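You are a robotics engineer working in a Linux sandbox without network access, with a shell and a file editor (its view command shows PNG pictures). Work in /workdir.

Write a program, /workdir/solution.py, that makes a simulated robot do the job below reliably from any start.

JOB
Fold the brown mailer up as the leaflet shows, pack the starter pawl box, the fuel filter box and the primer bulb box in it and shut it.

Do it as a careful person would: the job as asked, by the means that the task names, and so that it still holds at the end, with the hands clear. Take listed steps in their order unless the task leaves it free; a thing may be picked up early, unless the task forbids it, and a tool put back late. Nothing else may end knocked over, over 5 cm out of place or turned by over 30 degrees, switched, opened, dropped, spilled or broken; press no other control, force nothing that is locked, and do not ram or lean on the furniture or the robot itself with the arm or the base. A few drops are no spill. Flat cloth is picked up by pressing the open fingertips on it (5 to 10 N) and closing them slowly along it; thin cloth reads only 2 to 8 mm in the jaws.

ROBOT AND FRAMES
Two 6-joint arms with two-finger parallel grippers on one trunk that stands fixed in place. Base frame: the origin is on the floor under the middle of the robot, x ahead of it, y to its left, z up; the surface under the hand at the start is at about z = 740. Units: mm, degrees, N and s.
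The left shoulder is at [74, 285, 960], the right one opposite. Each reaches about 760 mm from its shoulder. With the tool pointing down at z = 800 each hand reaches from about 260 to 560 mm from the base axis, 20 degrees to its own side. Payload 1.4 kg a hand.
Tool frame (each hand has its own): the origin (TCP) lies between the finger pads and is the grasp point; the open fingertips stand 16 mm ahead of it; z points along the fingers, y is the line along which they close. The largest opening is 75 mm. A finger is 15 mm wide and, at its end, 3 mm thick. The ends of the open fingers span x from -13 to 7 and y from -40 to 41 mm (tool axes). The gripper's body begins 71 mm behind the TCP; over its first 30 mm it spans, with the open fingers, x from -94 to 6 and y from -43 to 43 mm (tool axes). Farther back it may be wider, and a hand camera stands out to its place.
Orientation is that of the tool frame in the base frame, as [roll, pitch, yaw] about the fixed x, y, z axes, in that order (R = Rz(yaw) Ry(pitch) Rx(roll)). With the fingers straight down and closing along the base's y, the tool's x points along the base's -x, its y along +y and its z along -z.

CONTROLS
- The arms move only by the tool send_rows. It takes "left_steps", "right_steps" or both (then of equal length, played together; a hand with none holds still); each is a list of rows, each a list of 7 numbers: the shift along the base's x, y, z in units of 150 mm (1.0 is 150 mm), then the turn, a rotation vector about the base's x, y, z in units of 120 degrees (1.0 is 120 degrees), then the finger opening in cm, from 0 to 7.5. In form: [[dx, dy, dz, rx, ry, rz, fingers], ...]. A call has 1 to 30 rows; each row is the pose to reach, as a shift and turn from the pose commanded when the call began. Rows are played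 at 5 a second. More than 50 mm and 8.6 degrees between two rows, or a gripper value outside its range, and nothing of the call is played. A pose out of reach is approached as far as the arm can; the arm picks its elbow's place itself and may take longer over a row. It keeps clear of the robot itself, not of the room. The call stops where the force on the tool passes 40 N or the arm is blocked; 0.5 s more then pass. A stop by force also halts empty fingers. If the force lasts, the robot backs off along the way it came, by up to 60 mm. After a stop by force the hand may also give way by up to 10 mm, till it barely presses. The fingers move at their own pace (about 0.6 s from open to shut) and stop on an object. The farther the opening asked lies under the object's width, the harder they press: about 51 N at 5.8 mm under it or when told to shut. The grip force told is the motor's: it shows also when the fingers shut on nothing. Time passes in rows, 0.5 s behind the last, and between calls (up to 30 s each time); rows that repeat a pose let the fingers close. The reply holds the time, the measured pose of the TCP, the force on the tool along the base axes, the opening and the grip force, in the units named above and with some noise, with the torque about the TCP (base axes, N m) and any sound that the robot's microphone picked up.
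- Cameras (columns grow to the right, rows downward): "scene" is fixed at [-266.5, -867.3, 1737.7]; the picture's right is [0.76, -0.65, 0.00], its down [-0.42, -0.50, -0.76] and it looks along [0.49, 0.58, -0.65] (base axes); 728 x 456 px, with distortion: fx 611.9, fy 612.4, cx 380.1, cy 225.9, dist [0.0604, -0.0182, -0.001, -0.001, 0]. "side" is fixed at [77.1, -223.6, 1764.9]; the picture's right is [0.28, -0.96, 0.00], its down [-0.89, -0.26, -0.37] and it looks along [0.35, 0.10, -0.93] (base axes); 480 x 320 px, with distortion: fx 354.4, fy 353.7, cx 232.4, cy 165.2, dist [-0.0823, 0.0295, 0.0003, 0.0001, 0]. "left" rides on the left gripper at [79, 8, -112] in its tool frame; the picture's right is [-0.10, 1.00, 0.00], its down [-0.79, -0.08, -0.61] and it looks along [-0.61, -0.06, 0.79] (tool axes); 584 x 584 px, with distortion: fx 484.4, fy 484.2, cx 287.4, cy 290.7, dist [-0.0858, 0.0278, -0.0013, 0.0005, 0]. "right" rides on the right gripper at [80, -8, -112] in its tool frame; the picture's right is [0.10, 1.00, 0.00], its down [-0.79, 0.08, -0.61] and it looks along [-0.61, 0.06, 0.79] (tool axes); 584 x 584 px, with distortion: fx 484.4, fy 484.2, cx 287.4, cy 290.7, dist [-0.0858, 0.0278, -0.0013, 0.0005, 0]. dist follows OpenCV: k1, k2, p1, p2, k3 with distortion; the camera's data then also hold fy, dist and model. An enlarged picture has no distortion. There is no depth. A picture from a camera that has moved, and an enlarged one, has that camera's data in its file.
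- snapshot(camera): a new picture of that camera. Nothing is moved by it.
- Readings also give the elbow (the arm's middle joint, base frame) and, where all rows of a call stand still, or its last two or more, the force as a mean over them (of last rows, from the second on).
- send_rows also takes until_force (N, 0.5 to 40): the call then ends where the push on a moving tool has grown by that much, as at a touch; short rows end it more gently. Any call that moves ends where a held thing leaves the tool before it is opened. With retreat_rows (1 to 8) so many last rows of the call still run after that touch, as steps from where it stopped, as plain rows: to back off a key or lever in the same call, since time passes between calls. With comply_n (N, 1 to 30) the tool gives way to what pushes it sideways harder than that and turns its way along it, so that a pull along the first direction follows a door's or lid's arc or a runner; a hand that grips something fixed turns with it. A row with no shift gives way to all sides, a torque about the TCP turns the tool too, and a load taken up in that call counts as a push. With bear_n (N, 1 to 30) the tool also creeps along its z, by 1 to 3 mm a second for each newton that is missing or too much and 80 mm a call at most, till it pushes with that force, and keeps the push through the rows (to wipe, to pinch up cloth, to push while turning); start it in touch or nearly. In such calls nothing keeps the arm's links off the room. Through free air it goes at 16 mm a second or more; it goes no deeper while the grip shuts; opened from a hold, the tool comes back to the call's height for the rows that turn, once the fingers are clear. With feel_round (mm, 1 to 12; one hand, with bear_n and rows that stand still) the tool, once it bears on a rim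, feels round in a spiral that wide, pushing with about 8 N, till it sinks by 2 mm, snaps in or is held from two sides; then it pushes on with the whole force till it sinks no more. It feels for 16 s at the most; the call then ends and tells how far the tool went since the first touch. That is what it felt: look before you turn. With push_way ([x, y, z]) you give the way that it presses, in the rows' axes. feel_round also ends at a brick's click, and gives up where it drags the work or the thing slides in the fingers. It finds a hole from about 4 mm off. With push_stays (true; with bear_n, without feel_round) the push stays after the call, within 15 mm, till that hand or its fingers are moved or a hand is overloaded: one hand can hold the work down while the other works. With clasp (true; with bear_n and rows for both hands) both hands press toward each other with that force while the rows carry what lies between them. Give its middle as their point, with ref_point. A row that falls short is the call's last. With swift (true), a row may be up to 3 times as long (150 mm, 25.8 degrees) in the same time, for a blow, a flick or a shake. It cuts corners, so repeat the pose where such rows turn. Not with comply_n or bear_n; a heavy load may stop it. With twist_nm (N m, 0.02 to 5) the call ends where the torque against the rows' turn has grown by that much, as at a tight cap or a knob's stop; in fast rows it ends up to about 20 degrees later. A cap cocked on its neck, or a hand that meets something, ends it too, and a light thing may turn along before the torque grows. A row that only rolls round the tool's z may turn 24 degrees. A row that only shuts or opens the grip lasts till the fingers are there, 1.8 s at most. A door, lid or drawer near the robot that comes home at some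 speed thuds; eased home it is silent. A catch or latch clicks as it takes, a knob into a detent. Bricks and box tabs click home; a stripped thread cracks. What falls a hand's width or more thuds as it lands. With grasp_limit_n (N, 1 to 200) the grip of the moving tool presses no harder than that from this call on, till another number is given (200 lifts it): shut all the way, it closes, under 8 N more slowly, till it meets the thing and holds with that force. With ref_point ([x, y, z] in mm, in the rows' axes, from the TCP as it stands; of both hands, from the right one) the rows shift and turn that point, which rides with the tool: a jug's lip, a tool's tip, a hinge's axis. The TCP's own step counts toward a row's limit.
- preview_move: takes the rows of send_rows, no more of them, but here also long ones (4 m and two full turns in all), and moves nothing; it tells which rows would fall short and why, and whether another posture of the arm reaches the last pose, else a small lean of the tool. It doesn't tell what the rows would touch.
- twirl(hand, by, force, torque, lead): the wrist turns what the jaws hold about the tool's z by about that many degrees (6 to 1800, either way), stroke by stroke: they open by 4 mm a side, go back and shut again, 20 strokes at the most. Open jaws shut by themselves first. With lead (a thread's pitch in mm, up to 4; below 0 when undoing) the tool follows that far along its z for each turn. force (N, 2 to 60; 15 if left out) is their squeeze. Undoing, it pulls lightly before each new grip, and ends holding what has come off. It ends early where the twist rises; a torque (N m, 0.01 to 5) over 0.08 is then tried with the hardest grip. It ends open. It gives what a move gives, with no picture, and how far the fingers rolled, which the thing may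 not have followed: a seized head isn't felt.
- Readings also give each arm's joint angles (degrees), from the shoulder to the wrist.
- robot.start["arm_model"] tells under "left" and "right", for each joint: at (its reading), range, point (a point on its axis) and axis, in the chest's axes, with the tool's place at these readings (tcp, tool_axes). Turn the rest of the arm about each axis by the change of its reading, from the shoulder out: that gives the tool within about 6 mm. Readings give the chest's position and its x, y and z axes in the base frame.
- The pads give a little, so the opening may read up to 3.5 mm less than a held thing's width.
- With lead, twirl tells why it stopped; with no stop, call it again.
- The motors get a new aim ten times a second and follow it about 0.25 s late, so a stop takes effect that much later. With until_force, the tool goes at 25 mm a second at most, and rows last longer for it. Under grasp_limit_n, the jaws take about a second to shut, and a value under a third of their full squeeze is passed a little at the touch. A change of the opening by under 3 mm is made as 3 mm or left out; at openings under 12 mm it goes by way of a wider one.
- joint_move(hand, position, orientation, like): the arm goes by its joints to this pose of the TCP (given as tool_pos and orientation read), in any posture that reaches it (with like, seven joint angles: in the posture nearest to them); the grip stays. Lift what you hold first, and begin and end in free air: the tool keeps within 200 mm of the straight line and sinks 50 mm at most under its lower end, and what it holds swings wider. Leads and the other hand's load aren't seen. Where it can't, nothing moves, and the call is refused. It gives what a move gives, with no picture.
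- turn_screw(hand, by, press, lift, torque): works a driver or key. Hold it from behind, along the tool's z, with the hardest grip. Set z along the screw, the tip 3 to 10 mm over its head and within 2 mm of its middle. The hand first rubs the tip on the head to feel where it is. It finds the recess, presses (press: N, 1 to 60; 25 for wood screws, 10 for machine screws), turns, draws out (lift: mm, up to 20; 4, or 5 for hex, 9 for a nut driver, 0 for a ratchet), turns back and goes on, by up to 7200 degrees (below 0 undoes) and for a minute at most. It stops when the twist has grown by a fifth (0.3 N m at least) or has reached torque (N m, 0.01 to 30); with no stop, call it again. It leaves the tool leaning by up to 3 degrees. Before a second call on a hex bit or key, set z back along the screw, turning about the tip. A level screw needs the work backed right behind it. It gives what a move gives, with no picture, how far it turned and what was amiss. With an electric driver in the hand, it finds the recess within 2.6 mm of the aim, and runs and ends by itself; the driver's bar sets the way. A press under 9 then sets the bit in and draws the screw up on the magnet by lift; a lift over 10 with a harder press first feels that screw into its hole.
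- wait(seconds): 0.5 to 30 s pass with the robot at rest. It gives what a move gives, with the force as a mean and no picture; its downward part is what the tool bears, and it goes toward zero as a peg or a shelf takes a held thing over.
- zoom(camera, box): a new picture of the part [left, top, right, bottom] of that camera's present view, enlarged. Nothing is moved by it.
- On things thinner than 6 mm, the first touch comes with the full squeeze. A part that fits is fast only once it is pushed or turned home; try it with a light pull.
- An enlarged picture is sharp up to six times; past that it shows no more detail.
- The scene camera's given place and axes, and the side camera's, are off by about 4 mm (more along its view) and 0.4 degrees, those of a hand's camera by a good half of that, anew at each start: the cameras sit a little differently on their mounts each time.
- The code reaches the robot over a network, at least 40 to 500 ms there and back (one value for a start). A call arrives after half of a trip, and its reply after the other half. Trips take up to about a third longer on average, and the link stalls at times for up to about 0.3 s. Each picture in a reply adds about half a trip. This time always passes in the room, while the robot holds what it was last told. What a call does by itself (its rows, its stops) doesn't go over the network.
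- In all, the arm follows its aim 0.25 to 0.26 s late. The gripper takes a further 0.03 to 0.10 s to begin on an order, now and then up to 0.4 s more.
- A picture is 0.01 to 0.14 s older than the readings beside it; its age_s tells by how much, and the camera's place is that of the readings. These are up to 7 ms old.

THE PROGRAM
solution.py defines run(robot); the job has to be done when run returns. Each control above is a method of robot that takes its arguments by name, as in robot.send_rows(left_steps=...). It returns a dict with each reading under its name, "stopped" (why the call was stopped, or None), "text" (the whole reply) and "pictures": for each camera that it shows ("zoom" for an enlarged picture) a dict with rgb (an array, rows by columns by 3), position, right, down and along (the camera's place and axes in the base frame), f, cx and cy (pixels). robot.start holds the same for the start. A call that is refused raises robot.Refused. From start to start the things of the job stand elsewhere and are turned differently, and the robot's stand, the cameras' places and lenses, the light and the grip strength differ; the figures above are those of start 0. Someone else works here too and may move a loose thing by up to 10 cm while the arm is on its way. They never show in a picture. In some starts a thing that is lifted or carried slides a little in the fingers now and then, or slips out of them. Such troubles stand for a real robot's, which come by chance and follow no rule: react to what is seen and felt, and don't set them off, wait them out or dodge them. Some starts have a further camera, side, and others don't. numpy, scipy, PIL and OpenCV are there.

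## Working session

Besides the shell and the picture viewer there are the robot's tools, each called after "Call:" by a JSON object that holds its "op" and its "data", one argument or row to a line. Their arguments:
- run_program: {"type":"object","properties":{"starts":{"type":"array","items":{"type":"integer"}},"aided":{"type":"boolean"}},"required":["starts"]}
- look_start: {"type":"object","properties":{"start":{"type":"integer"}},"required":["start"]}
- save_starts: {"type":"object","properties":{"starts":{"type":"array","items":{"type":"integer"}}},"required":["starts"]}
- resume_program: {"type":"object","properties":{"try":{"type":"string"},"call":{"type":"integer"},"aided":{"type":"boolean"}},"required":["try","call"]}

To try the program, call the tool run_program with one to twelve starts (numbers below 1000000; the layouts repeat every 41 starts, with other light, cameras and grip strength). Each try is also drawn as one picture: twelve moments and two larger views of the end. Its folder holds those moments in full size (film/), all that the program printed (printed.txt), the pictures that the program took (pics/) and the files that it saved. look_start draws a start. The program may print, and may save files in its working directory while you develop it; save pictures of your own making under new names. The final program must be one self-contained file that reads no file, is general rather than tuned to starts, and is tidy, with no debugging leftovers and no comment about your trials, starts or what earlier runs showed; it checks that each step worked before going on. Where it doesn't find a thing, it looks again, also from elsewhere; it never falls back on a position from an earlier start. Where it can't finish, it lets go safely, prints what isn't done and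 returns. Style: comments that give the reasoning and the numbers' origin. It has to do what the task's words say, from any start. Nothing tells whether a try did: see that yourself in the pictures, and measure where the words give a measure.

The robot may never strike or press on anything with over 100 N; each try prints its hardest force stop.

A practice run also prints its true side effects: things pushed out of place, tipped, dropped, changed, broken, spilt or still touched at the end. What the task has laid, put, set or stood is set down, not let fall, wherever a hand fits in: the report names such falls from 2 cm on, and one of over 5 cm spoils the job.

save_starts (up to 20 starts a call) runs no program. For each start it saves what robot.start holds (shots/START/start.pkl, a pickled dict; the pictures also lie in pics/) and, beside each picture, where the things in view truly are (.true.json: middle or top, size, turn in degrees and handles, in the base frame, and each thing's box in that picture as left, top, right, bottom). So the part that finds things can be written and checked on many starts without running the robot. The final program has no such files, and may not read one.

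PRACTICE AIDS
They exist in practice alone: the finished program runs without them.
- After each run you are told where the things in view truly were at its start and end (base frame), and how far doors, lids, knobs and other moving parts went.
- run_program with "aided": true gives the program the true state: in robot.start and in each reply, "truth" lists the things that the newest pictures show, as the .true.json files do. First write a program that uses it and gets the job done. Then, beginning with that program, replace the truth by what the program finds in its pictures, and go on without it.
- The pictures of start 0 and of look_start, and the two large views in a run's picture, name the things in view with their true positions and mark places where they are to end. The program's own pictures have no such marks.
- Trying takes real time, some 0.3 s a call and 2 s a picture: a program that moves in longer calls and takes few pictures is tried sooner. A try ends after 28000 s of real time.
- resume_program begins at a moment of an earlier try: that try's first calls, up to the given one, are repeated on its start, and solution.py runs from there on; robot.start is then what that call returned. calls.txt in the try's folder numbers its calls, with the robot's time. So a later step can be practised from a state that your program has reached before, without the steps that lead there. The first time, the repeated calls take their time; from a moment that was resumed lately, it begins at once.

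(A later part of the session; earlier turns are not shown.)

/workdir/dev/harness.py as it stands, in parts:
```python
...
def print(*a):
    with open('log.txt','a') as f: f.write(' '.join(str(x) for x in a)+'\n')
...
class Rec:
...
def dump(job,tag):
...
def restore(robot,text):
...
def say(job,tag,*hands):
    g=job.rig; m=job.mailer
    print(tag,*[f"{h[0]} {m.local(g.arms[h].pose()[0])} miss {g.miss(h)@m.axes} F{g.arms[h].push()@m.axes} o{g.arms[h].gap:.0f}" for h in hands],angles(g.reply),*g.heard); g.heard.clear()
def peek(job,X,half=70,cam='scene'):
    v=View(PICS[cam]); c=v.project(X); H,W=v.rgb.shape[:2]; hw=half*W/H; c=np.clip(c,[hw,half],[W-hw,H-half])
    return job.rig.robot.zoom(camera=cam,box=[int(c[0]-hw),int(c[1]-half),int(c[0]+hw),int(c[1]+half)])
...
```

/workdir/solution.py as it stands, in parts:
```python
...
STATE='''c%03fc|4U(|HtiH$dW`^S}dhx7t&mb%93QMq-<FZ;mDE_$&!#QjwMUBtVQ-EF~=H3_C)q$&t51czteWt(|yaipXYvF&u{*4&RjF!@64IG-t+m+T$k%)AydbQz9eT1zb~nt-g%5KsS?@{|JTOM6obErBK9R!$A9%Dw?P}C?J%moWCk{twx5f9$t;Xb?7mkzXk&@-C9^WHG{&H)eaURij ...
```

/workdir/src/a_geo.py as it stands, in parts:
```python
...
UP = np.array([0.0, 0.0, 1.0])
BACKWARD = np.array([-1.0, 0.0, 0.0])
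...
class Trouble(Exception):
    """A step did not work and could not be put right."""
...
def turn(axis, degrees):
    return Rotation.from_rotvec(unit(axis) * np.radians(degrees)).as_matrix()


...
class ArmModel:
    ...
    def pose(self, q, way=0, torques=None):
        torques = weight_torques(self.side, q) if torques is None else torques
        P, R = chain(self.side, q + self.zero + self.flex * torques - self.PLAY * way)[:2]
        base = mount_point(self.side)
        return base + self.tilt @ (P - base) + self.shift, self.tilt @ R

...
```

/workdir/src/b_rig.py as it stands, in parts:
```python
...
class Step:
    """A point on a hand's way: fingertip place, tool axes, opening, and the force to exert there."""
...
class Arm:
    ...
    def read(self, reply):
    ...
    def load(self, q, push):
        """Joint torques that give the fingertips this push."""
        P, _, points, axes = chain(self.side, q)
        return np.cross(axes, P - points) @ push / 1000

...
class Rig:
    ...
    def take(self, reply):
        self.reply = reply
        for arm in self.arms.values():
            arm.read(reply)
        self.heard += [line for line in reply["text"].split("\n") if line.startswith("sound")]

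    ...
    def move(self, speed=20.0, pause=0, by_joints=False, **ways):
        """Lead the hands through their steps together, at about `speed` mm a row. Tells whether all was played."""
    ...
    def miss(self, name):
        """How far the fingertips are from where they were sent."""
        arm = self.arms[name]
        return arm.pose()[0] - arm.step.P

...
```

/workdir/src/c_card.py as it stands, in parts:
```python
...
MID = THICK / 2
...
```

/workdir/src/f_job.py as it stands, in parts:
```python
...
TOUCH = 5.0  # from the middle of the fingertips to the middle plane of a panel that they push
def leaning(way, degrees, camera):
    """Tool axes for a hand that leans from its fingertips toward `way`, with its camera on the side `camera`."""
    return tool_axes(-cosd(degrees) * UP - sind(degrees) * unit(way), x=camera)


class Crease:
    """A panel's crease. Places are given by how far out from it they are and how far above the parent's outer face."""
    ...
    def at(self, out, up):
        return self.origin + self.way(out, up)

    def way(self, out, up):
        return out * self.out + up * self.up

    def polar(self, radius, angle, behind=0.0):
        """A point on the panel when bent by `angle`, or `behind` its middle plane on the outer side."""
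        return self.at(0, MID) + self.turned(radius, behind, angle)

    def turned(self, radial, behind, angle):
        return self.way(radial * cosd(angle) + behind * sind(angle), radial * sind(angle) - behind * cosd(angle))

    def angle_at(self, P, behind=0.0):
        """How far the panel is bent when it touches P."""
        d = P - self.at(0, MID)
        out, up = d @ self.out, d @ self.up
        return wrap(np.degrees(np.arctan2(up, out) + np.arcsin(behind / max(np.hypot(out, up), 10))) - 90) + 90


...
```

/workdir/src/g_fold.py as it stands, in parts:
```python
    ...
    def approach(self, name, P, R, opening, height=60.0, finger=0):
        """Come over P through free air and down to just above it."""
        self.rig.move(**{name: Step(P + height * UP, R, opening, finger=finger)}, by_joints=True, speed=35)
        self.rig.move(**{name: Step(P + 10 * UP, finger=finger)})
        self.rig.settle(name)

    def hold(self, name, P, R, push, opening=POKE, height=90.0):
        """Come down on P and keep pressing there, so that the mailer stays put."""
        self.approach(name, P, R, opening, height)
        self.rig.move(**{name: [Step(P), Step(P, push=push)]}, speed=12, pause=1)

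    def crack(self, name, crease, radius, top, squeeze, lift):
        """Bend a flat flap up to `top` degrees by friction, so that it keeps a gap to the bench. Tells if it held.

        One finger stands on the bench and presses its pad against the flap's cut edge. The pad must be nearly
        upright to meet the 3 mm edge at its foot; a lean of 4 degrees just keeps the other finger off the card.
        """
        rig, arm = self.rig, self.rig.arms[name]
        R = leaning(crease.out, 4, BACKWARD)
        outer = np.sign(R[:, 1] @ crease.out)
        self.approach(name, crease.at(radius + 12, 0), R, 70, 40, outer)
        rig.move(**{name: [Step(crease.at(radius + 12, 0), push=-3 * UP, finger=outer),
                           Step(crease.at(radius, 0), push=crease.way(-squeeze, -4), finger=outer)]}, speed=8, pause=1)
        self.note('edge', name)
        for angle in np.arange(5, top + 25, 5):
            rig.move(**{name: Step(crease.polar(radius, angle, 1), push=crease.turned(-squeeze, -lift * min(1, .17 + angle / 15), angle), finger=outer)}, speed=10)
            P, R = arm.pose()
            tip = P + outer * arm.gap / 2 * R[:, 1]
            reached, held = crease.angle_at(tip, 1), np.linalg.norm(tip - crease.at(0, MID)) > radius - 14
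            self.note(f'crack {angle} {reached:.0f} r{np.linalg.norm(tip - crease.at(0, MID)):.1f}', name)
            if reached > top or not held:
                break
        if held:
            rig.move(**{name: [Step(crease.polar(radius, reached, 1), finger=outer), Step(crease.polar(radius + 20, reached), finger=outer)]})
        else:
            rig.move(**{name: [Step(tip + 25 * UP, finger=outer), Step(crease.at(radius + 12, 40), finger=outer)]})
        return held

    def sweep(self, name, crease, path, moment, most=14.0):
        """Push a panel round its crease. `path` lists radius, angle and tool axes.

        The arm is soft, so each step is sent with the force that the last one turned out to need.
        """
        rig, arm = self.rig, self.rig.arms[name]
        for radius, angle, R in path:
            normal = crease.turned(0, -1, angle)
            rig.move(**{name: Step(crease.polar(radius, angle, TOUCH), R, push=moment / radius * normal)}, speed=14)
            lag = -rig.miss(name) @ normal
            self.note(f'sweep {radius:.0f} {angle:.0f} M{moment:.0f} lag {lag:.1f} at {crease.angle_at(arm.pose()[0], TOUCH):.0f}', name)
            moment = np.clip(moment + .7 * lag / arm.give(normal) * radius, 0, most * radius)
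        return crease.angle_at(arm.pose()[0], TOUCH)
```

```bash
cd /workdir; cat src/d_cam.py; cat dev/harness.py; cat dev/mk.sh dev/show.sh; echo ------; cat /tmp/e.py
```

```text
# ---------------------------------------------------------------- cameras

class View:
    """One picture with its camera."""

    def __init__(self, picture):
        self.rgb = picture["rgb"]
        self.K = np.array([[picture["f"], 0, picture["cx"]], [0, picture.get("fy", picture["f"]), picture["cy"]], [0, 0, 1.0]])
        self.dist = np.array(picture.get("dist", [0] * 5), float)
        U, _, Vt = np.linalg.svd(np.array([picture["right"], picture["down"], picture["along"]], float).T)
        self.C, self.R = np.array(picture["position"], float), U @ Vt
        self.smooth = cv2.GaussianBlur(self.rgb.astype(np.float32), (0, 0), 0.8)
        self.hidden = np.zeros(self.rgb.shape[:2], bool)

    def project(self, X):
        c = (np.asarray(X, float) - self.C) @ self.R
        depth = np.maximum(c[..., 2], 1.0)
        x, y = c[..., 0] / depth, c[..., 1] / depth
        k1, k2, p1, p2, k3 = self.dist
        r2 = np.minimum(x * x + y * y, 1.5)
        gain = 1 + r2 * (k1 + r2 * (k2 + r2 * k3))
        x, y = x * gain + 2 * p1 * x * y + p2 * (r2 + 2 * x * x), y * gain + p1 * (r2 + 2 * y * y) + 2 * p2 * x * y
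        return np.stack([self.K[0, 0] * x + self.K[0, 2], self.K[1, 1] * y + self.K[1, 2]], -1)

    def rays(self, pixels):
        """Viewing directions in the camera's own axes."""
        flat = cv2.undistortPointsIter(np.asarray(pixels, float).reshape(-1, 1, 2), self.K, self.dist, None, None, (3, 20, 1e-6))
        return np.c_[flat.reshape(-1, 2), np.ones(len(flat))]

    def hide_own_fingers(self, P, R, opening):
        mask = np.zeros(self.hidden.shape, np.uint8)
        for s in (-1, 1):
            corners = [(x, s * (opening / 2 + y), z) for x, thick, z in ((6, 3, 0), (-4, 3, 0), (7, 28, -72), (-60, 20, -72)) for y in (0, thick)]
            cv2.fillConvexPoly(mask, cv2.convexHull(self.project(P + np.array(corners) @ R.T).astype(np.int32)), 1)
        mask[int(.76 * len(mask)):] = 1  # the fingers' rail
        self.hidden |= cv2.dilate(mask, np.ones((17, 17), np.uint8)) > 0


def card_outline(view):
    """Sub-pixel points on the border of the brown card, with their outward normals."""
    f = view.smooth
    warmth = f[..., 0] - f[..., 2]
    chroma = warmth / (f.sum(2) + 30)
    likely = (chroma > 0.12) & (f[..., 0] > 70) & ~view.hidden
    if likely.sum() < 200:
        return np.zeros((0, 2)), np.zeros((0, 2))
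    level = np.median(warmth[likely])
    card = ((chroma > 0.6 * np.median(chroma[likely])) & (warmth > 0.4 * level)).astype(np.uint8)
    loops = [c[:, 0] for c in cv2.findContours(card, cv2.RETR_LIST, cv2.CHAIN_APPROX_NONE)[0] if len(c) > 15]
    if not loops:
        return np.zeros((0, 2)), np.zeros((0, 2))
    x, y = np.vstack(loops).T
    soft = cv2.GaussianBlur(warmth, (0, 0), 1.0)
    slope = np.c_[cv2.Sobel(soft, cv2.CV_32F, 1, 0)[y, x], cv2.Sobel(soft, cv2.CV_32F, 0, 1)[y, x]] / 8
    steep = np.linalg.norm(slope, axis=1)
    height, width = warmth.shape
    keep = (steep > level * 0.06) & (x > 4) & (y > 4) & (x < width - 5) & (y < height - 5) & ~view.hidden[y, x]
    pixels, normals = np.c_[x, y][keep].astype(np.float32), -slope[keep] / steep[keep, None]
    if not keep.any():
        return pixels, normals
    offsets = np.arange(-3, 3.01, 0.5, dtype=np.float32)
    probe = pixels[:, None] + offsets[None, :, None] * normals[:, None]
    fall = np.maximum(-np.diff(cv2.remap(f[..., 0], probe[..., 0], probe[..., 1], cv2.INTER_LINEAR)), 0) ** 3 + 1e-6
    return pixels + ((fall @ (offsets[:-1] + .25)) / fall.sum(1))[:, None] * normals, normals


def flat_border():
    """Points and outward normals all round the flat blank and its four slots."""
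    shapes = [np.array(p[3], np.float32) for p in PANELS.values()]
    slots = [np.array([(88.9, 17.9), (88.9, 41.4), (93.5, 41.4), (93.5, 17.9)], np.float32)[::su * sv] * np.float32([su, sv])
             for su in (1, -1) for sv in (1, -1)]
    points, normals = [], []
    for k, loop in enumerate(shapes + slots):
        for a, b in zip(loop, np.roll(loop, -1, 0)):
            count = max(1, int(np.linalg.norm(b - a) * 2))
            normal = unit([b[1] - a[1], a[0] - b[0]])
            for p in a + (np.arange(count)[:, None] + .5) / count * (b - a):
                beyond = tuple(map(float, p + 0.7 * normal))
                if k >= len(shapes) or all(cv2.pointPolygonTest(s, beyond, False) < 0 for s in shapes):
                    points.append(p)
                    normals.append(normal)
    return np.array(points), np.array(normals)


BORDER, BORDER_NORMALS = flat_border()
BORDER_TREE = cKDTree(np.hstack([BORDER, 6 * BORDER_NORMALS]))
AHEAD = np.array([0, 0, 150.0])  # a camera's place is expressed at this point before it, where the fingers work


def camera_over_blank(view, mailer, spread=(15, 5)):
    """Pose of the camera in the flat blank's frame, from the blank's outline; None if it does not fit."""
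    pixels, normals = card_outline(view)
    if len(pixels) < 100:
        return None
    rays, beside = view.rays(pixels), view.rays(pixels + np.c_[-normals[:, 1], normals[:, 0]])
    C0, R0 = mailer.local(view.C), mailer.axes.T @ view.R
    prior = np.diag(np.repeat([spread[0], np.radians(spread[1])], 3) ** -2.0)

    def pose(x):
        R = Rotation.from_rotvec(x[3:]).as_matrix() @ R0
        return C0 + (R0 - R) @ AHEAD + x[:3], R

    def on_card(x, r):
        C, R = pose(x)
        d = r @ R.T
        depth = (THICK - C[2]) / np.minimum(d[:, 2], -1e-3)
        return C[:2] + depth[:, None] * d[:, :2], depth

    x = np.zeros(6)
    typical = np.median(on_card(x, rays)[1])
    grain = max(1.0, typical / view.K[0, 0] / .6)
    for scale in (25, 15, 10, 6, 4, 2, 1, .6, .5, .5):
        scale = max(scale, grain / 2)
        a, depth = on_card(x, rays)
        along = on_card(x, beside)[0] - a
        outward = np.c_[-along[:, 1], along[:, 0]] / np.linalg.norm(along, axis=1)[:, None]
        i = BORDER_TREE.query(np.hstack([a, 6 * outward]))[1]
        ok = (depth < 3 * typical) & ((outward * BORDER_NORMALS[i]).sum(1) > .7) & (np.linalg.norm(a - BORDER[i], axis=1) < 3 * scale + 1)
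        if ok.sum() < 60:
            return None
        i, near = i[ok], min(typical, 200 * grain) / depth[ok]

        def gaps(x):
            return ((on_card(x, rays[ok])[0] - BORDER[i]) * BORDER_NORMALS[i]).sum(1) * near

        e = gaps(x)
        weight = 1 / np.hypot(scale, e) / 3
        J = np.stack([(gaps(x + 1e-5 * d) - e) / 1e-5 for d in np.eye(6)], 1) * weight[:, None]
        information = J.T @ J + prior
        x = x - np.linalg.solve(information, J.T @ (e * weight) + prior @ x)
    close = abs(e) < grain
    if close.sum() < 200 or np.sqrt(np.mean(np.minimum(abs(e) / grain, 1) ** 2)) > .42:
        return None
    return (*pose(x), np.linalg.inv(information))


def fingertip_rays(view, P, R, opening):
    """Viewing directions of the two open fingers' points, dark against the card; None where they don't stand out."""
    brightness = view.smooth.max(2)
    found = []
    for s in (-1, 1):
        x0, y0 = (view.project(P + R @ [5, s * (opening / 2 + 1.6), 0]) - [30, 28]).astype(int)
        window = brightness[y0:y0 + 70, x0:x0 + 60]
        light, dark = np.median(window[:12]), np.percentile(window[45:], 10)
        if light < 1.7 * dark or window[:12].min() < 0.75 * light:
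            return None
        _, labels, stats, _ = cv2.connectedComponentsWithStats((window < (light + dark) / 2).astype(np.uint8))
        finger = labels == 1 + stats[1:, 4].argmax()
        top = np.flatnonzero(finger.sum(1) >= 3)[0]
        if top > 55:
            return None
        found.append([x0 + np.flatnonzero(finger[top + 2]).mean(), y0 + top])
    return view.rays(found)


class Sample:
    """One calibration picture: the arm's readings and what its camera saw."""

    def __init__(self, arm, view, fit, tips):
        P, R = chain(arm.side, arm.q)[:2]
        self.name, self.q, self.way, self.torques = arm.name, arm.q, arm.moved, weight_torques(arm.side, arm.q)
        self.mount = R.T @ (view.C - P), R.T @ view.R
        self.C, self.R, covariance = fit
        # what the model cannot explain: about 0.7 mm and 0.2 degrees
        self.whiten = np.linalg.inv(np.linalg.cholesky(covariance + np.diag(np.repeat([.7, np.radians(.2)], 3) ** 2)))
        self.tips, self.opening = tips, arm.gap


def camera_pose(model, q, way, mount, torques=None):
    P, R = model.pose(q, way, torques)
    return P + R @ (mount[0] + model.camera_shift), R @ model.camera_turn @ mount[1]


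def calibrate(arms, samples, mailer, spread=(6, 6, .6)):
    """Fit both arms' models and the blank's place to the samples. Gives the blank and each sample's misfit."""
    n = len(ArmModel.MEAN)

    def unpack(x):
        models = {name: ArmModel(arms[name].side, ArmModel.MEAN + ArmModel.SPREAD * x[k * n:k * n + n]) for k, name in enumerate(HANDS)}
        return models, Mailer(*(np.array([mailer.x, mailer.y, mailer.yaw]) + x[-3:] * spread))

    def misfits(x):
        models, blank = unpack(x)
        out = []
        for s in samples:
            model = models[s.name]
            C, R = camera_pose(model, s.q, s.way, s.mount, s.torques)
            R = blank.axes.T @ R
            pose = s.whiten @ np.r_[blank.local(C) - s.C + (R - s.R) @ AHEAD, rotvec(R @ s.R.T)]
            tips = np.zeros(4)
            if s.tips is not None:
                points = np.array([[5.7, side * (s.opening / 2 + 1.6), 0] for side in (-1, 1)])
                seen = (points - s.mount[0] - model.camera_shift) @ model.camera_turn @ s.mount[1]
                tips = (seen[:, :2] - seen[:, 2:] * s.tips[:, :2]).ravel() / .8
            out.append(np.r_[pose, tips])
        return np.array(out)

    start = np.r_[np.concatenate([(arms[name].model.numbers - ArmModel.MEAN) / ArmModel.SPREAD for name in HANDS]), 0, 0, 0]
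    x = least_squares(lambda x: np.r_[misfits(x).ravel(), x], start, loss="soft_l1", f_scale=2, ftol=1e-3).x
    models, blank = unpack(x)
    for name in HANDS:
        arms[name].model = models[name]
    return blank, np.linalg.norm(misfits(x)[:, :6], axis=1)


# ======== development harness
import pickle, base64, zlib, time
np.set_printoptions(precision=1, suppress=True, linewidth=200)
def print(*a):
    with open('log.txt','a') as f: f.write(' '.join(str(x) for x in a)+'\n')
def truth(r): return {t['name'].replace('brown mailer ','').replace('brown mailer','M'):t for t in r.get('truth',[])}
SHORT={'front wall':'F','back wall':'B','lid':'L','tuck flap':'T','right outer wall':'RO','right wall top':'RT','right inner wall':'RI','left outer wall':'LO','left wall top':'LT','left inner wall':'LI','right front ear':'RFe','right back ear':'RBe','left front ear':'LFe','left back ear':'LBe','right lid wing':'Rw','left lid wing':'Lw'}
def angles(r):
    t=truth(r); m=t.get('M',{})
    return f"M{[int(x) for x in m.get('centre',[])]} {m.get('yaw')} t{m.get('tilt')} "+' '.join(f"{SHORT[k]}={t[k]['now']:.1f}" for k in SHORT if k in t and abs(t[k]['now'])>0.4)
class Rec:
    def __init__(s,robot): s._r=robot; s.start=robot.start; s.Refused=robot.Refused; s.log=[('start',{},robot.start)]
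    def __getattr__(s,n):
        if n.startswith('__'): raise AttributeError(n)
        def f(**k):
            r=getattr(s._r,n)(**k); s.log.append((n,k,r)); return r
        return f
    def save(s): pickle.dump(s.log,open('rec.pkl','wb'))
def true_mailer(r):
    t=truth(r); m=t['M']; M=Mailer(*m['centre'][:2],m['yaw'])
    for k,n in NAMES.items():
        if k in t: M.angles[n]=t[k]['now']
    return M
NAMES={'front wall':'front','back wall':'back','lid':'lid','tuck flap':'tuck','right outer wall':'outerR','right wall top':'topR','right inner wall':'innerR','left outer wall':'outerL','left wall top':'topL','left inner wall':'innerL','right front ear':'frontearR','right back ear':'backearR','left front ear':'frontearL','left back ear':'backearL','right lid wing':'wingR','left lid wing':'wingL'}
def dump(job,tag):
    r=job.rig.robot; job.rig.robot=None; rep=job.rig.reply; job.rig.reply=None
    def flat(o):
        if isinstance(o,(Rig,Arm,ArmModel,Step,Mailer,Sample,Job)): return {'__c':type(o).__name__,**{k:flat(v) for k,v in o.__dict__.items()}}
        if isinstance(o,dict): return {k:flat(v) for k,v in o.items()}
        if isinstance(o,list): return [flat(v) for v in o]
        return o
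    open(f'state_{tag}.txt','w').write(base64.b85encode(zlib.compress(pickle.dumps(flat(job)))).decode())
    job.rig.robot=r; job.rig.reply=rep; print('CHECKPOINT',tag,'clock',rep['clock'],'calls',len(r.log)-1)
def restore(robot,text):
    def un(o):
        if isinstance(o,dict) and '__c' in o:
            x=object.__new__(globals()[o['__c']]); x.__dict__.update({k:un(v) for k,v in o.items() if k!='__c'}); return x
        if isinstance(o,dict): return {k:un(v) for k,v in o.items()}
        if isinstance(o,list): return [un(v) for v in o]
        return o
    job=un(pickle.loads(zlib.decompress(base64.b85decode(text)))); fresh=Job(robot)
    for k,v in fresh.__dict__.items(): job.__dict__.setdefault(k,v)
    for k,v in fresh.rig.__dict__.items(): job.rig.__dict__.setdefault(k,v)
    job.rig.robot=robot; job.rig.reply=robot.start; return job
def say(job,tag,*hands):
    g=job.rig; m=job.mailer
    print(tag,*[f"{h[0]} {m.local(g.arms[h].pose()[0])} miss {g.miss(h)@m.axes} F{g.arms[h].push()@m.axes} o{g.arms[h].gap:.0f}" for h in hands],angles(g.reply),*g.heard); g.heard.clear()
def peek(job,X,half=70,cam='scene'):
    v=View(PICS[cam]); c=v.project(X); H,W=v.rgb.shape[:2]; hw=half*W/H; c=np.clip(c,[hw,half],[W-hw,H-half])
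    return job.rig.robot.zoom(camera=cam,box=[int(c[0]-hw),int(c[1]-half),int(c[0]+hw),int(c[1]+half)])
Job.note=lambda j,tag,*h: say(j,tag,*h)
FING=np.array([(0,2,-5,5),(-6,4,-22,10),(-8,9,-45,14),(-32,10,-52,13),(-10,13,-70,16),(-45,13,-70,16),(-80,13,-76,14)],float)
BODY=np.array([(-10,30,-92,17),(-10,-30,-92,17),(-78,30,-92,17),(-78,-30,-92,17),(-44,25,-95,21),(-44,-25,-95,21),(-82,0,-112,16),(-44,0,-125,30),(-44,0,-160,30),(20,2,-138,6),(50,5,-138,6),(86,8,-137,16)],float)
def balls(side,q,op):
    P,R,pts,ax=chain(side,q)
    b=np.vstack([(FING+[0,op/2,0,0])*[1,s,1,1] for s in(1,-1)]+[BODY*[1,side,1,1]])
    return np.vstack([P+b[:,:3]@R.T,pts[4],pts[4]+68*ax[4],pts[3],(pts[3]+pts[4])/2]),np.r_[b[:,3],36,33,42,36]
def armgap(ql,ol,qr,orr,fingers=True):
    c1,r1=balls(1,ql,ol); c2,r2=balls(-1,qr,orr); D=np.linalg.norm(c1[:,None]-c2,axis=2)-r1[:,None]-r2
    if not fingers: D[:14,:14]=999; D[[0,1,7,8]]=999; D[:,[0,1,7,8]]=999
    return D.min()
def posed(name,P,R,op,push=(0,0,0),finger=0):
    a=Arm(name); a.model=ArmModel(a.side,np.zeros(23)); q=inverse(a.side,np.asarray(P,float)-finger*op/2*R[:,1],R)
    return None if q is None else (q,q+a.load(q,np.asarray(push,float))*(1/STIFFNESS+ArmModel(1).flex),op)
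def report(l,r):
    if l is None or r is None: return 'unreachable'
    return f"margin {margin(l[0]):.0f}/{margin(l[1]):.0f} {margin(r[0]):.0f}/{margin(r[1]):.0f} body {body_clearance(1,l[1]):.0f} {body_clearance(-1,r[1]):.0f} gap real {armgap(l[0],l[2],r[0],r[2]):.0f} cmd {armgap(l[1],l[2],r[1],r[2],False):.0f}"
def _lost(self,names): raise Trouble('STOP '+str(self.reply['stopped'])+str([l for l in self.reply['text'].split('\n') if 'reach' in l]))
Rig.lost_track=_lost
#!/bin/bash
# mk.sh [run-prefix tag]
cd /workdir; cat src/*.py dev/harness.py /tmp/e.py > solution.py
if [ -n "$1" ]; then d=$(ls -d runs/$1* | head -1); echo "STATE='''$(cat $d/state_$2.txt)'''" >> solution.py; grep "CHECKPOINT $2 " $d/log.txt; tail -1 $d/calls.txt; fi
python3 -m py_compile solution.py
#!/bin/bash
d=$(ls -dt /workdir/runs/* | head -1); echo $d; date; cat $d/log.txt 2>/dev/null || find $d -name log.txt -exec cat {} \;
tail -5 $d/printed.txt
------
PICS={}
def run(robot):
    robot=Rec(robot); j=restore(robot,STATE); g=j.rig; m=j.mailer
    PICS['scene']=robot.snapshot(camera='scene')['pictures']['scene']
    robot.snapshot(camera='side')
    F,B='left','right'
    c=Crease(m,'front',aside=28); L=lambda t: leaning(c.out,t,BACKWARD)
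    j.hold(B,c.at(-72,5),turn(c.out,10)@leaning(-c.out,45,BACKWARD),c.way(5.5,-20))
    for k in range(4):
        if j.crack(F,c,63,38,14.5,6): break
    g.move(**{F:[Step(c.at(85,50),L(45),POKE),Step(c.at(80,12))]})
    g.move(**{F:[Step(c.at(78,3),push=-2*UP),Step(c.at(50,3),push=c.way(-2,-2))]},speed=10); say(j,'under',F)
    j.sweep(F,c,[(48,a,L(np.interp(a,[60,130],[45,70]))) for a in (20,32,45,60,75,90,105,120,132,143,150,152)],300)
    P=g.arms[F].pose()[0]
    g.move(**{F:Step(P,push=c.way(-7,-17))},speed=12); say(j,'held',F)
    g.move(**{B:[Step(c.at(-72,5)),Step(c.at(-80,40)),Step(c.at(-130,90))]}); say(j,'off',F,B)
    b=Crease(m,'back',aside=-28); K=lambda a: leaning(b.out,a,BACKWARD)
    for k in range(3):
        if j.crack(B,b,229,33,6,2): break
    g.move(**{B:[Step(b.at(255,80),K(50),POKE),Step(b.at(248,12))]})
    g.move(**{B:[Step(b.at(245,3),push=-2*UP),Step(b.at(203,3),push=b.way(-2,-2))]},speed=10); say(j,'under',B)
    robot.snapshot(camera='side')
    j.sweep(B,b,[(r,a,K(50)) for r,a in ((203,8),(203,18),(203,30),(200,45),(195,60),(180,75),(140,85),(100,90),(70,95),(48,100),(48,112),(48,124),(48,135),(48,144),(48,150),(48,152))],200)
    robot.snapshot(camera='side'); peek(j,m.at(0,0,60),90)
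    g.move(**{F:[Step(c.polar(48,a,TOUCH),push=c.turned(0,-f,a)) for a,f in ((145,5),(120,3),(95,1),(70,0))],B:[Step(b.polar(48,a,TOUCH),push=b.turned(0,-f,a)) for a,f in ((145,5),(120,3),(95,1),(70,0))]},speed=12)
    say(j,'released',F,B)
    g.move(**{F:Step(c.at(90,90)),B:Step(b.at(110,90))})
    j.park(F,B)
    robot.snapshot(camera='side'); g.take(robot.wait(seconds=.5)); say(j,'end')
    dump(j,'walls')
```

View /workdir/start0/pics/000_scene.png

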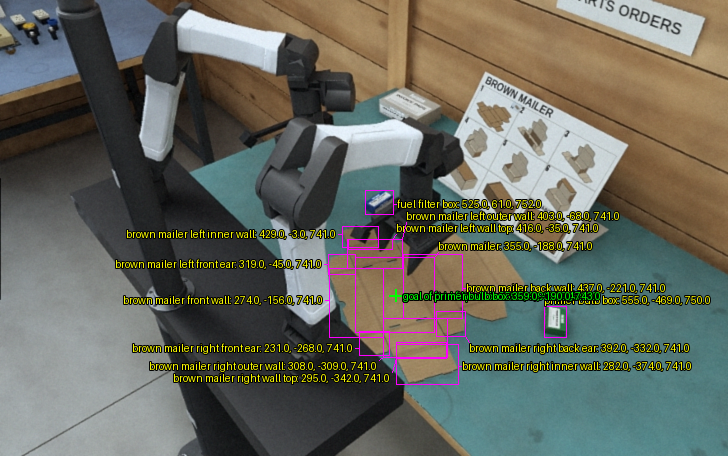

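```bash
cd /workdir; ls runs | tail -45 | tr '\n' ' '; cat runs/038_start2/log.txt | cut -c1-220; python3 -c "
import json
t=json.load(open('shots/2/pics/000_scene.true.json')) if __import__('os').path.exists('shots/2/pics/000_scene.true.json') else None
print(type(t))
for x in (t if isinstance(t,list) else t.get('things',t)): print(x)
" | cut -c1-400; ls shots/2 shots/2/pics
```

```text
002_start0 003_start2 004_start12 005_start19 006_start19 007_start19 008_start19 009_start19 010_start19 011_start19 012_start14 012_start19 013_start14 013_start16 013_start19 014_start2 015_start2 016_start2 017_start2 018_start2 019_start2 020_start2 021_start2 022_start2 023_start2 024_start2 025_start2 026_start2 027_start2 028_start2 029_start2 030_start2 031_start2 032_start2 033_start2 034_start2 035_start2 036_start2 037_start2 038_start2 edge l [ 22.5 -86.8   2.4] miss [ 4.1 -0.9  0.1] F[ 0.1 14.  -3.9] o71 M[376, -56, 741] 164.0 t0 
crack 5 3 r64.7 l [ 22.3 -86.8   5.6] miss [ 3.9 -1.  -2.8] F[ 0.1 14.   3. ] o71 M[376, -56, 741] 164.0 t0 F=2.9
crack 10 9 r65.0 l [ 22.6 -86.3  12.9] miss [ 4.2 -1.2 -0.9] F[ 0.  14.6  3.2] o71 M[376, -56, 741] 164.0 t0 F=9.6
crack 15 14 r65.3 l [ 22.6 -85.7  17.8] miss [ 4.2 -1.6 -1.4] F[-0.1 15.2  2.6] o71 M[376, -56, 741] 164.0 t0 F=14.0
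crack 20 15 r64.6 l [ 23.  -84.8  18.8] miss [ 4.6 -2.3 -5.7] F[ 0.1 15.1  2.4] o71 M[376, -56, 741] 164.0 t0 F=15.5
crack 25 17 r64.4 l [ 22.9 -83.8  21. ] miss [ 4.5 -3.4 -8.6] F[ 0.3 15.1  2. ] o71 M[376, -56, 741] 164.0 t0 F=17.4
crack 30 22 r64.5 l [ 22.8 -82.2  26.4] miss [ 4.4 -4.2 -8.1] F[ 0.1 15.3  0.1] o71 M[376, -56, 741] 164.0 t0 F=22.9
crack 35 95 r29.0 l [ 23.3 -22.1  37.8] miss [ 4.9 53.  -1.3] F[-0.3  4.7  3.3] o70 M[376, -56, 741] 164.0 t0 F=6.0
edge l [ 22.3 -85.9   2.8] miss [ 3.9 -0.   0.4] F[ 0.2 14.4 -4.1] o71 M[376, -56, 741] 164.0 t0 F=5.9
crack 5 9 r63.2 l [ 22.3 -84.6  13.4] miss [3.9 1.2 5. ] F[-0.3 14.9 -0.1] o71 M[376, -56, 741] 164.0 t0 F=15.4
crack 10 17 r62.2 l [ 22.8 -81.9  21.4] miss [4.4 3.2 7.6] F[-0.4 15.2  0.1] o71 M[376, -56, 741] 164.0 t0 F=23.1
crack 15 23 r61.5 l [ 22.8 -79.2  27.6] miss [4.4 4.9 8.4] F[-0.4 15.4 -0.2] o71 M[376, -56, 741] 164.0 t0 F=28.9
crack 20 45 r42.2 l [ 21.6 -53.1  36.7] miss [ 3.2 29.3 12.3] F[-0.4 11.3 -0.2] o71 M[376, -56, 741] 164.0 t0 F=60.3
edge l [ 18.7 -27.5  10. ] miss [ 0.3 58.4  7.6] F[-0.1  4.2 -1.5] o70 M[376, -56, 741] 164.0 t0 F=70.6
crack 5 -1 r4.2 l [ 18.8 -27.8  10.3] miss [ 0.4 58.   1.9] F[0.7 3.  4.8] o71 M[376, -56, 741] 164.0 t0 F=71.0
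edge l [ 19.5 -27.4   9.6] miss [ 1.1 58.5  7.3] F[ 0.1  3.8 -0.1] o70 M[376, -56, 741] 164.0 t0 F=70.6
crack 5 20 r4.5 l [ 19.1 -28.   11.8] miss [ 0.7 57.8  3.5] F[0.6 3.3 4.8] o71 M[376, -56, 741] 164.0 t0 F=71.5
under l [  25.4 -108.9    4.5] miss [-2.6 -2.4  1.5] F[ 0.3  2.6 -1.9] o4 M[376, -57, 741] 164.0 t0 F=37.8
sweep 48 20 M300 lag -22.9 at 50 l [ 31.2 -88.8  32.3] miss [ 3.2 14.5 19.1] F[-0.3  0.2  1.8] o3 M[376, -57, 741] 164.0 t0 F=53.0
sweep 48 32 M168 lag -14.9 at 50 l [ 30.5 -89.9  34.1] miss [ 2.5  9.9 11.4] F[0.2 0.5 0.3] o4 M[376, -56, 741] 164.0 t0 F=52.7
sweep 48 45 M85 lag -4.9 at 51 l [ 30.6 -89.9  34.7] miss [2.6 4.1 2.8] F[ 0.   0.8 -0. ] o3 M[376, -56, 741] 164.0 t0 F=52.7
sweep 48 60 M58 lag 1.9 at 58 l [ 30.4 -85.4  37.8] miss [ 2.4 -0.6 -2.7] F[-0.2  1.7 -0.1] o3 M[376, -56, 741] 164.0 t0 F=59.2
sweep 48 75 M69 lag 6.9 at 66 l [ 30.4 -79.   39.7] miss [ 2.4 -5.3 -6.9] F[0.2 2.5 0.9] o3 M[376, -56, 741] 164.0 t0 F=67.7
sweep 48 90 M126 lag 5.2 at 83 l [ 30.5 -66.7  42.6] miss [ 2.5 -5.2 -6.9] F[-0.3  4.1  0.8] o3 M[376, -56, 741] 164.0 t0 F=81.9
sweep 48 105 M192 lag 0.7 at 104 l [ 28.7 -50.3  46.5] miss [ 0.7 -1.4 -2.7] F[ 0.4  3.9 -0.7] o3 M[376, -56, 741] 164.0 t0 F=99.8
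sweep 48 120 M205 lag -0.2 at 120 l [ 29.2 -38.9  41.6] miss [ 1.2 -2.1 -4. ] F[-0.5  4.5 -1.2] o4 M[376, -56, 741] 164.0 t0 F=113.7
sweep 48 132 M202 lag -0.9 at 133 l [ 29.2 -30.4  36.7] miss [ 1.2 -2.3 -3.9] F[ 0.4  3.6 -1.4] o4 M[376, -56, 741] 164.0 t0 F=127.9
sweep 48 143 M190 lag 2.7 at 140 l [ 29.6 -25.9  34.1] miss [ 1.6 -4.8 -0.3] F[-0.6  5.1 -3. ] o3 M[376, -56, 741] 164.0 t0 F=135.6 RFe=-2.0 LFe=-2.0
sweep 48 150 M217 lag 5.9 at 142 l [ 29.7 -24.3  32.6] miss [ 1.7 -6.9  2.8] F[-1.   6.8 -4.6] o3 M[376, -56, 741] 164.0 t0 F=138.2 RFe=-6.2 LFe=-6.2
sweep 48 152 M269 lag 6.2 at 144 l [ 29.9 -23.8  31.5] miss [ 1.9 -7.3  3.1] F[-1.   7.5 -5.9] o3 M[376, -56, 741] 164.0 t0 F=139.7 RFe=-9.6 LFe=-9.6
held l [ 30.5 -22.9  31.6] miss [0.5 0.9 0. ] F[  0.8   3.4 -16.5] o2 M[376, -56, 741] 164.0 t0 F=143.1 RFe=-17.3 LFe=-17.3
off l [ 30.4 -22.2  30. ] miss [ 0.4  1.6 -1.6] F[  0.4   3.  -15.6] o2 r [27.8 74.1 89.1] miss [-0.2  0.6 -0.9] F[-0.   0.1  0.1] o4 M[376, -56, 741] 164.0 t0 F=146.2 RFe=-21.9 LFe=-21.9
NEAR BODY right 0.5119419580205502
edge r [ 40.9 254.2   2.9] miss [3.3 2.3 0.5] F[-0.4 -5.8 -4.4] o70 M[376, -56, 741] 164.0 t0 F=147.5 RFe=-26.3 LFe=-26.3
crack 5 5 r230.5 r [ 40.6 252.3  22.3] miss [ 3.   1.2 -0.5] F[-0.1 -5.3  2.5] o70 M[376, -56, 741] 164.0 t0 F=147.8 B=2.7 L=2.9 RFe=-27.3 LFe=-27.3
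crack 10 10 r230.8 r [ 40.5 250.1  42.5] miss [ 2.9  1.5 -0.2] F[-0.1 -5.5  1.5] o70 M[376, -56, 741] 164.0 t0 F=148.2 B=5.2 L=5.9 T=1.4 RFe=-27.8 LFe=-27.8
crack 15 15 r230.2 r [ 40.9 245.3  62.4] miss [3.3 0.9 0.2] F[-0.2 -5.5  0.3] o70 M[376, -56, 741] 164.0 t0 F=148.3 B=7.8 L=8.8 T=2.9 RFe=-27.8 LFe=-27.8
crack 20 20 r229.8 r [ 41.1 239.1  80.9] miss [ 3.5  0.6 -0.3] F[-0.2 -5.4  0. ] o70 M[376, -56, 741] 164.0 t0 F=148.3 B=10.3 L=11.7 T=4.1 RFe=-27.8 LFe=-27.8
crack 25 25 r229.3 r [ 41.4 230.9  99.7] miss [ 3.8 -0.   0. ] F[-0.3 -5.2  0.3] o70 M[376, -56, 741] 164.0 t0 F=148.4 B=13.0 L=14.6 T=5.6 RFe=-27.8 LFe=-27.8
crack 30 33 r211.1 r [ 34.9 201.7 119.1] miss [ -2.7 -20.1   1.6] F[-0.3 -1.4 -0. ] o70 M[376, -57, 741] 164.0 t0 F=148.3 L=2.4 RFe=-27.8 LFe=-27.8
NEAR BODY right 0.5119419580205502
edge r [ 40.2 255.4   3.1] miss [2.6 3.5 0.8] F[-0.3 -6.  -5.2] o70 M[376, -57, 741] 164.0 t0 F=148.4 L=1.0 RFe=-27.9 LFe=-27.9
crack 5 5 r230.3 r [ 39.9 252.   22.7] miss [ 2.3  0.8 -0.1] F[-0.  -5.1  2.6] o71 M[376, -57, 741] 164.0 t0 F=148.5 B=0.5 L=7.1 RFe=-28.0 LFe=-28.0
crack 10 10 r229.5 r [ 40.4 248.7  43. ] miss [2.8 0.1 0.3] F[-0.1 -5.2  1.9] o70 M[376, -57, 741] 164.0 t0 F=148.4 B=3.1 L=10.2 T=1.3 RFe=-28.0 LFe=-28.0
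crack 15 15 r228.7 r [ 40.4 243.6  62.3] miss [ 2.8 -0.8  0.2] F[-0.2 -5.1  1.3] o70 M[376, -57, 741] 164.0 t0 F=148.4 B=5.7 L=13.1 T=2.5 RFe=-28.0 LFe=-28.0
crack 20 20 r227.9 r [ 39.8 236.8  81.7] miss [ 2.3 -1.7  0.5] F[-0.2 -5.   0. ] o70 M[376, -57, 741] 164.0 t0 F=148.4 B=8.5 L=15.9 T=3.8 RFe=-28.0 LFe=-28.0
crack 25 25 r226.8 r [ 40.1 228.5  98.9] miss [ 2.5 -2.3 -0.8] F[-0.2 -4.7  1. ] o70 M[376, -57, 741] 164.0 t0 F=148.4 B=11.0 L=18.7 T=4.8 RFe=-28.0 LFe=-28.0
crack 30 30 r225.3 r [ 40.3 218.1 116.3] miss [ 2.7 -3.7 -1.2] F[-0.3 -4.3  0.6] o70 M[376, -57, 741] 164.0 t0 F=148.4 B=13.2 L=22.5 T=5.3 RFe=-28.0 LFe=-28.0
crack 35 35 r222.2 r [ 40.9 205.1 131.5] miss [ 3.3 -6.  -2.9] F[-0.5 -3.6  2.2] o70 M[376, -57, 741] 164.0 t0 F=148.4 B=13.5 L=29.1 T=5.3 RFe=-28.0 LFe=-28.0
NEAR BODY right -27.522397847865783
<class 'dict'>
{'name': 'brown mailer', 'centre': [376.0, -56.0, 741.0], 'size': [196.0, 113.0, 3.0], 'yaw': 164.0, 'tilt': 0, 'foot_top_z': [740.0, 743.0], 'box': [343, 192, 455, 243]}
{'name': 'starter pawl box', 'centre': [261.0, 216.0, 751.0], 'size': [85.0, 26.0, 22.0], 'yaw': 105.0, 'tilt': 0, 'foot_top_z': [740.0, 762.0], 'box': [282, 125, 313, 158]}
{'name': 'brown mailer inside', 'top': [375.0, -60.0, 743.0], 'size': [152.0, 86.0], 'yaw': 164.0}
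{'name': 'fuel filter box', 'centre': [390.0, 234.0, 752.0], 'size': [70.0, 34.0, 24.0], 'yaw': -103.0, 'tilt': 0, 'foot_top_z': [740.0, 764.0], 'box': [344, 110, 357, 138]}
{'name': 'primer bulb box', 'centre': [212.0, -384.0, 750.0], 'size': [60.0, 40.0, 20.0], 'yaw': -133.0, 'tilt': 0, 'foot_top_z': [740.0, 760.0], 'box': [350, 372, 394, 425]}
{'name': 'brown mailer right front ear', 'centre': [285.0, 60.0, 741.0], 'handles': [[265.0, 62.0, 741.0]], 'moves': 'turns', 'axis': [0.28, 0.96, 0.0], 'pivot': [309.0, 55.0, 741.0], 'now': -0.0, 'shut_open': [90.0, 0.0], 'box': [316, 178, 344, 199]}
{'name': 'brown mailer back wall', 'centre': [352.0, -141.0, 741.0], 'moves': 'turns', 'axis': [-0.96, 0.28, 0.0], 'pivot': [360.0, -111.0, 741.0], 'now': -0.0, 'shut_open': [90.0, 0.0], 'box': [345, 236, 460, 270]}
{'name': 'brown mailer lid', 'centre': [328.0, -224.0, 741.0], 'moves': 'turns', 'axis': [-0.96, 0.28, 0.0], 'pivot': [343.0, -171.0, 741.0], 'now': -0.0, 'shut_open': [90.0, 0.0], 'box': [351, 263, 467, 324]}
{'name': 'brown mailer right back ear', 'centre': [237.0, -106.0, 741.0], 'handles': [[219.0, -97.0, 741.0]], 'moves': 'turns', 'axis': [0.28, 0.96, 0.0], 'pivot': [260.0, -115.0, 741.0], 'now': 0.0, 'shut_open': [90.0, 0.0], 'box': [316, 243, 347, 269]}
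{'name': 'brown mailer right lid wing', 'centre': [222.0, -194.0, 741.0], 'handles': [[197.0, -198.0, 741.0]], 'moves': 'turns', 'axis': [0.28, 0.96, 0.0], 'pivot': [245.0, -198.0, 741.0], 'now': 0.0, 'shut_open': [90.0, 0.0], 'box': [320, 270, 354, 320]}
{'name': 'brown mailer front wall', 'centre': [400.0, 28.0, 741.0], 'moves': 'turns', 'axis': [0.96, -0.28, 0.0], 'pivot': [392.0, -2.0, 741.0], 'now': 0.0, 'shut_open': [90.0, 0.0], 'box': [343, 172, 444, 198]}
{'name': 'brown mailer right outer wall', 'centre': [251.0, -20.0, 741.0], 'moves': 'turns', 'axis': [0.28, 0.96, 0.0], 'pivot': [281.0, -29.0, 741.0], 'now': -0.0, 'shut_open': [90.0, 0.0], 'box': [307, 198, 344, 246]}
{'name': 'brown mailer tuck flap', 'centre': [305.0, -303.0, 741.0], 'handles': [[299.0, -323.0, 741.0]], 'moves': 'turns', 'axis': [-0.96, 0.28, 0.0], 'pivot': [313.0, -276.0, 741.0], 'now': -0.0, 'shut_open': [90.0, 0.0], 'box': [357, 316, 468, 354]}
{'name': 'brown mailer right wall top', 'centre': [217.0, -11.0, 741.0], 'moves': 'turns', 'axis': [0.28, 0.96, 0.0], 'pivot': [221.0, -12.0, 741.0], 'now': 0.0, 'shut_open': [90.0, 0.0], 'box': [304, 201, 308, 244]}
{'name': 'brown mailer right inner wall', 'centre': [185.0, -1.0, 741.0], 'handles': [[162.0, 5.0, 741.0]], 'moves': 'turns', 'axis': [0.28, 0.96, 0.0], 'pivot': [214.0, -10.0, 741.0], 'now': 0.0, 'shut_open': [90.0, 0.0], 'box': [276, 201, 305, 245]}
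{'name': 'brown mailer left lid wing', 'centre': [434.0, -255.0, 741.0], 'handles': [[452.0, -272.0, 741.0]], 'moves': 'turns', 'axis': [-0.28, -0.96, 0.0], 'pivot': [412.0, -246.0, 741.0], 'now': 0.0, 'shut_open': [90.0, 0.0], 'box': [455, 264, 497, 313]}
shots/2:
pics
start.pkl

shots/2/pics:
000_left.json
000_left.png
000_left.true.json
000_right.json
000_right.png
000_right.true.json
000_scene.json
000_scene.png
000_scene.true.json
000_side.json
000_side.png
000_side.true.json
```

```bash
cd /workdir; python3 - <<'E'
import re
s=open('src/g_fold.py').read()
a=s.index('    def crack('); b=s.index('    def sweep(')
s=s[:a]+'''    def crack(self, name, crease, radius, top, squeeze, lift):
        """Bend a flat flap up by friction, so that it keeps a gap to the bench. Tells the angle it got to.

        One finger stands on the bench and presses its pad against the flap's cut edge. The pad must be nearly
        upright to meet the 3 mm edge at its foot; a lean of 4 degrees just keeps the other finger off the card.
        """
        rig, arm = self.rig, self.rig.arms[name]
        R = leaning(crease.out, 4, BACKWARD)
        outer = np.sign(R[:, 1] @ crease.out)
        self.approach(name, crease.at(radius + 12, 0), R, 70, 40, outer)
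        rig.move(**{name: [Step(crease.at(radius + 12, 0), push=-3 * UP, finger=outer),
                           Step(crease.at(radius, 0), push=crease.way(-squeeze, -4), finger=outer)]}, speed=8, pause=1)
        self.note('edge', name)
        best = 0.0
        for angle in np.arange(5, top + 25, 5):
            rig.move(**{name: Step(crease.polar(radius, angle, 1), push=crease.turned(-squeeze, -lift * min(1, .17 + angle / 15), angle), finger=outer)}, speed=10)
            P, R = arm.pose()
            tip = P + outer * arm.gap / 2 * R[:, 1]
            reached, held = crease.angle_at(tip, 1), np.linalg.norm(tip - crease.at(0, MID)) > radius - 14
            self.note(f'crack {angle} {reached:.0f} r{np.linalg.norm(tip - crease.at(0, MID)):.1f}', name)
            best = max(best, reached) if held else best
            if reached > top or not held:
                break
        if held:
            rig.move(**{name: [Step(crease.polar(radius, reached, 1), finger=outer), Step(crease.polar(radius + 20, reached), finger=outer)]})
        else:
            rig.move(**{name: [Step(tip + 25 * UP, finger=outer), Step(crease.at(radius + 12, (tip - crease.origin) @ UP + 30), finger=outer)]})
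        return best

    def get_under(self, name, crease, radius, depth, top, squeeze, lift):
        """Bring the shut fingertips `depth` under a flap that lies on the bench."""
        rig = self.rig
        for attempt in range(4):
            if self.crack(name, crease, radius, top, squeeze, lift) < top - 6 and attempt % 2 == 0:
                continue
            rig.move(**{name: [Step(crease.at(radius + 24, 50), leaning(crease.out, 45, BACKWARD), 0), Step(crease.at(radius + 17, 12))]})
            rig.move(**{name: [Step(crease.at(radius + 15, 2), push=-2 * UP), Step(crease.at(radius - depth, 2), push=crease.way(-2, -2))]}, speed=10)
            self.note('under', name)
            if rig.miss(name) @ crease.out < depth - 6:
                return
            rig.move(**{name: [Step(crease.at(radius + 15, 3)), Step(crease.at(radius + 20, 40))]})
        raise Trouble("a flap could not be lifted off the bench")

'''+s[b:]
open('src/g_fold.py','w').write(s)
E
cat > /tmp/e.py <<'E'
PICS={}
def run(robot):
    robot=Rec(robot); j=restore(robot,STATE); g=j.rig; m=j.mailer
    PICS['scene']=robot.snapshot(camera='scene')['pictures']['scene']
    robot.snapshot(camera='side')
    F,B='left','right'
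    c=Crease(m,'front',aside=-28); L=lambda t: leaning(c.out,t,BACKWARD)
    j.hold(B,c.at(-72,5),turn(c.out,10)@leaning(-c.out,45,BACKWARD),c.way(5.5,-20))
    j.get_under(F,c,63,14,24,14.5,6)
    j.sweep(F,c,[(48,a,L(np.interp(a,[60,130],[45,70]))) for a in (20,35,50,68,86,104,122,138,150)],220)
    P=g.arms[F].pose()[0]
    g.move(**{F:Step(P,push=c.way(-7,-17))},speed=12); say(j,'held',F)
    g.move(**{B:[Step(c.at(-72,5)),Step(c.at(-80,40)),Step(c.at(-130,90))]}); say(j,'off',F,B)
    dump(j,'front')
    b=Crease(m,'back',aside=50); K=lambda a: leaning(b.out,a,BACKWARD)
    j.get_under(B,b,229,26,26,6,2)
    robot.snapshot(camera='side')
    dump(j,'under')
    j.sweep(B,b,[(r,a,K(50)) for r,a in ((203,8),(203,18),(203,30),(200,45),(195,60),(180,75),(140,85),(100,90),(70,95),(48,100),(48,112),(48,124),(48,135),(48,144),(48,150),(48,152))],200)
    robot.snapshot(camera='side'); peek(j,m.at(0,0,60),90)
    g.move(**{F:[Step(c.polar(48,a,TOUCH),push=c.turned(0,-f,a)) for a,f in ((145,5),(120,3),(95,1),(70,0))],B:[Step(b.polar(48,a,TOUCH),push=b.turned(0,-f,a)) for a,f in ((145,5),(120,3),(95,1),(70,0))]},speed=12)
    say(j,'released',F,B)
    g.move(**{F:Step(c.at(90,90)),B:Step(b.at(110,90))})
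    robot.snapshot(camera='side'); g.take(robot.wait(seconds=.5)); say(j,'end')
    dump(j,'walls')
E
dev/mk.sh 016 cal
```

```text
CHECKPOINT cal clock 90.5 calls 39
39 91.0 s snapshot
```

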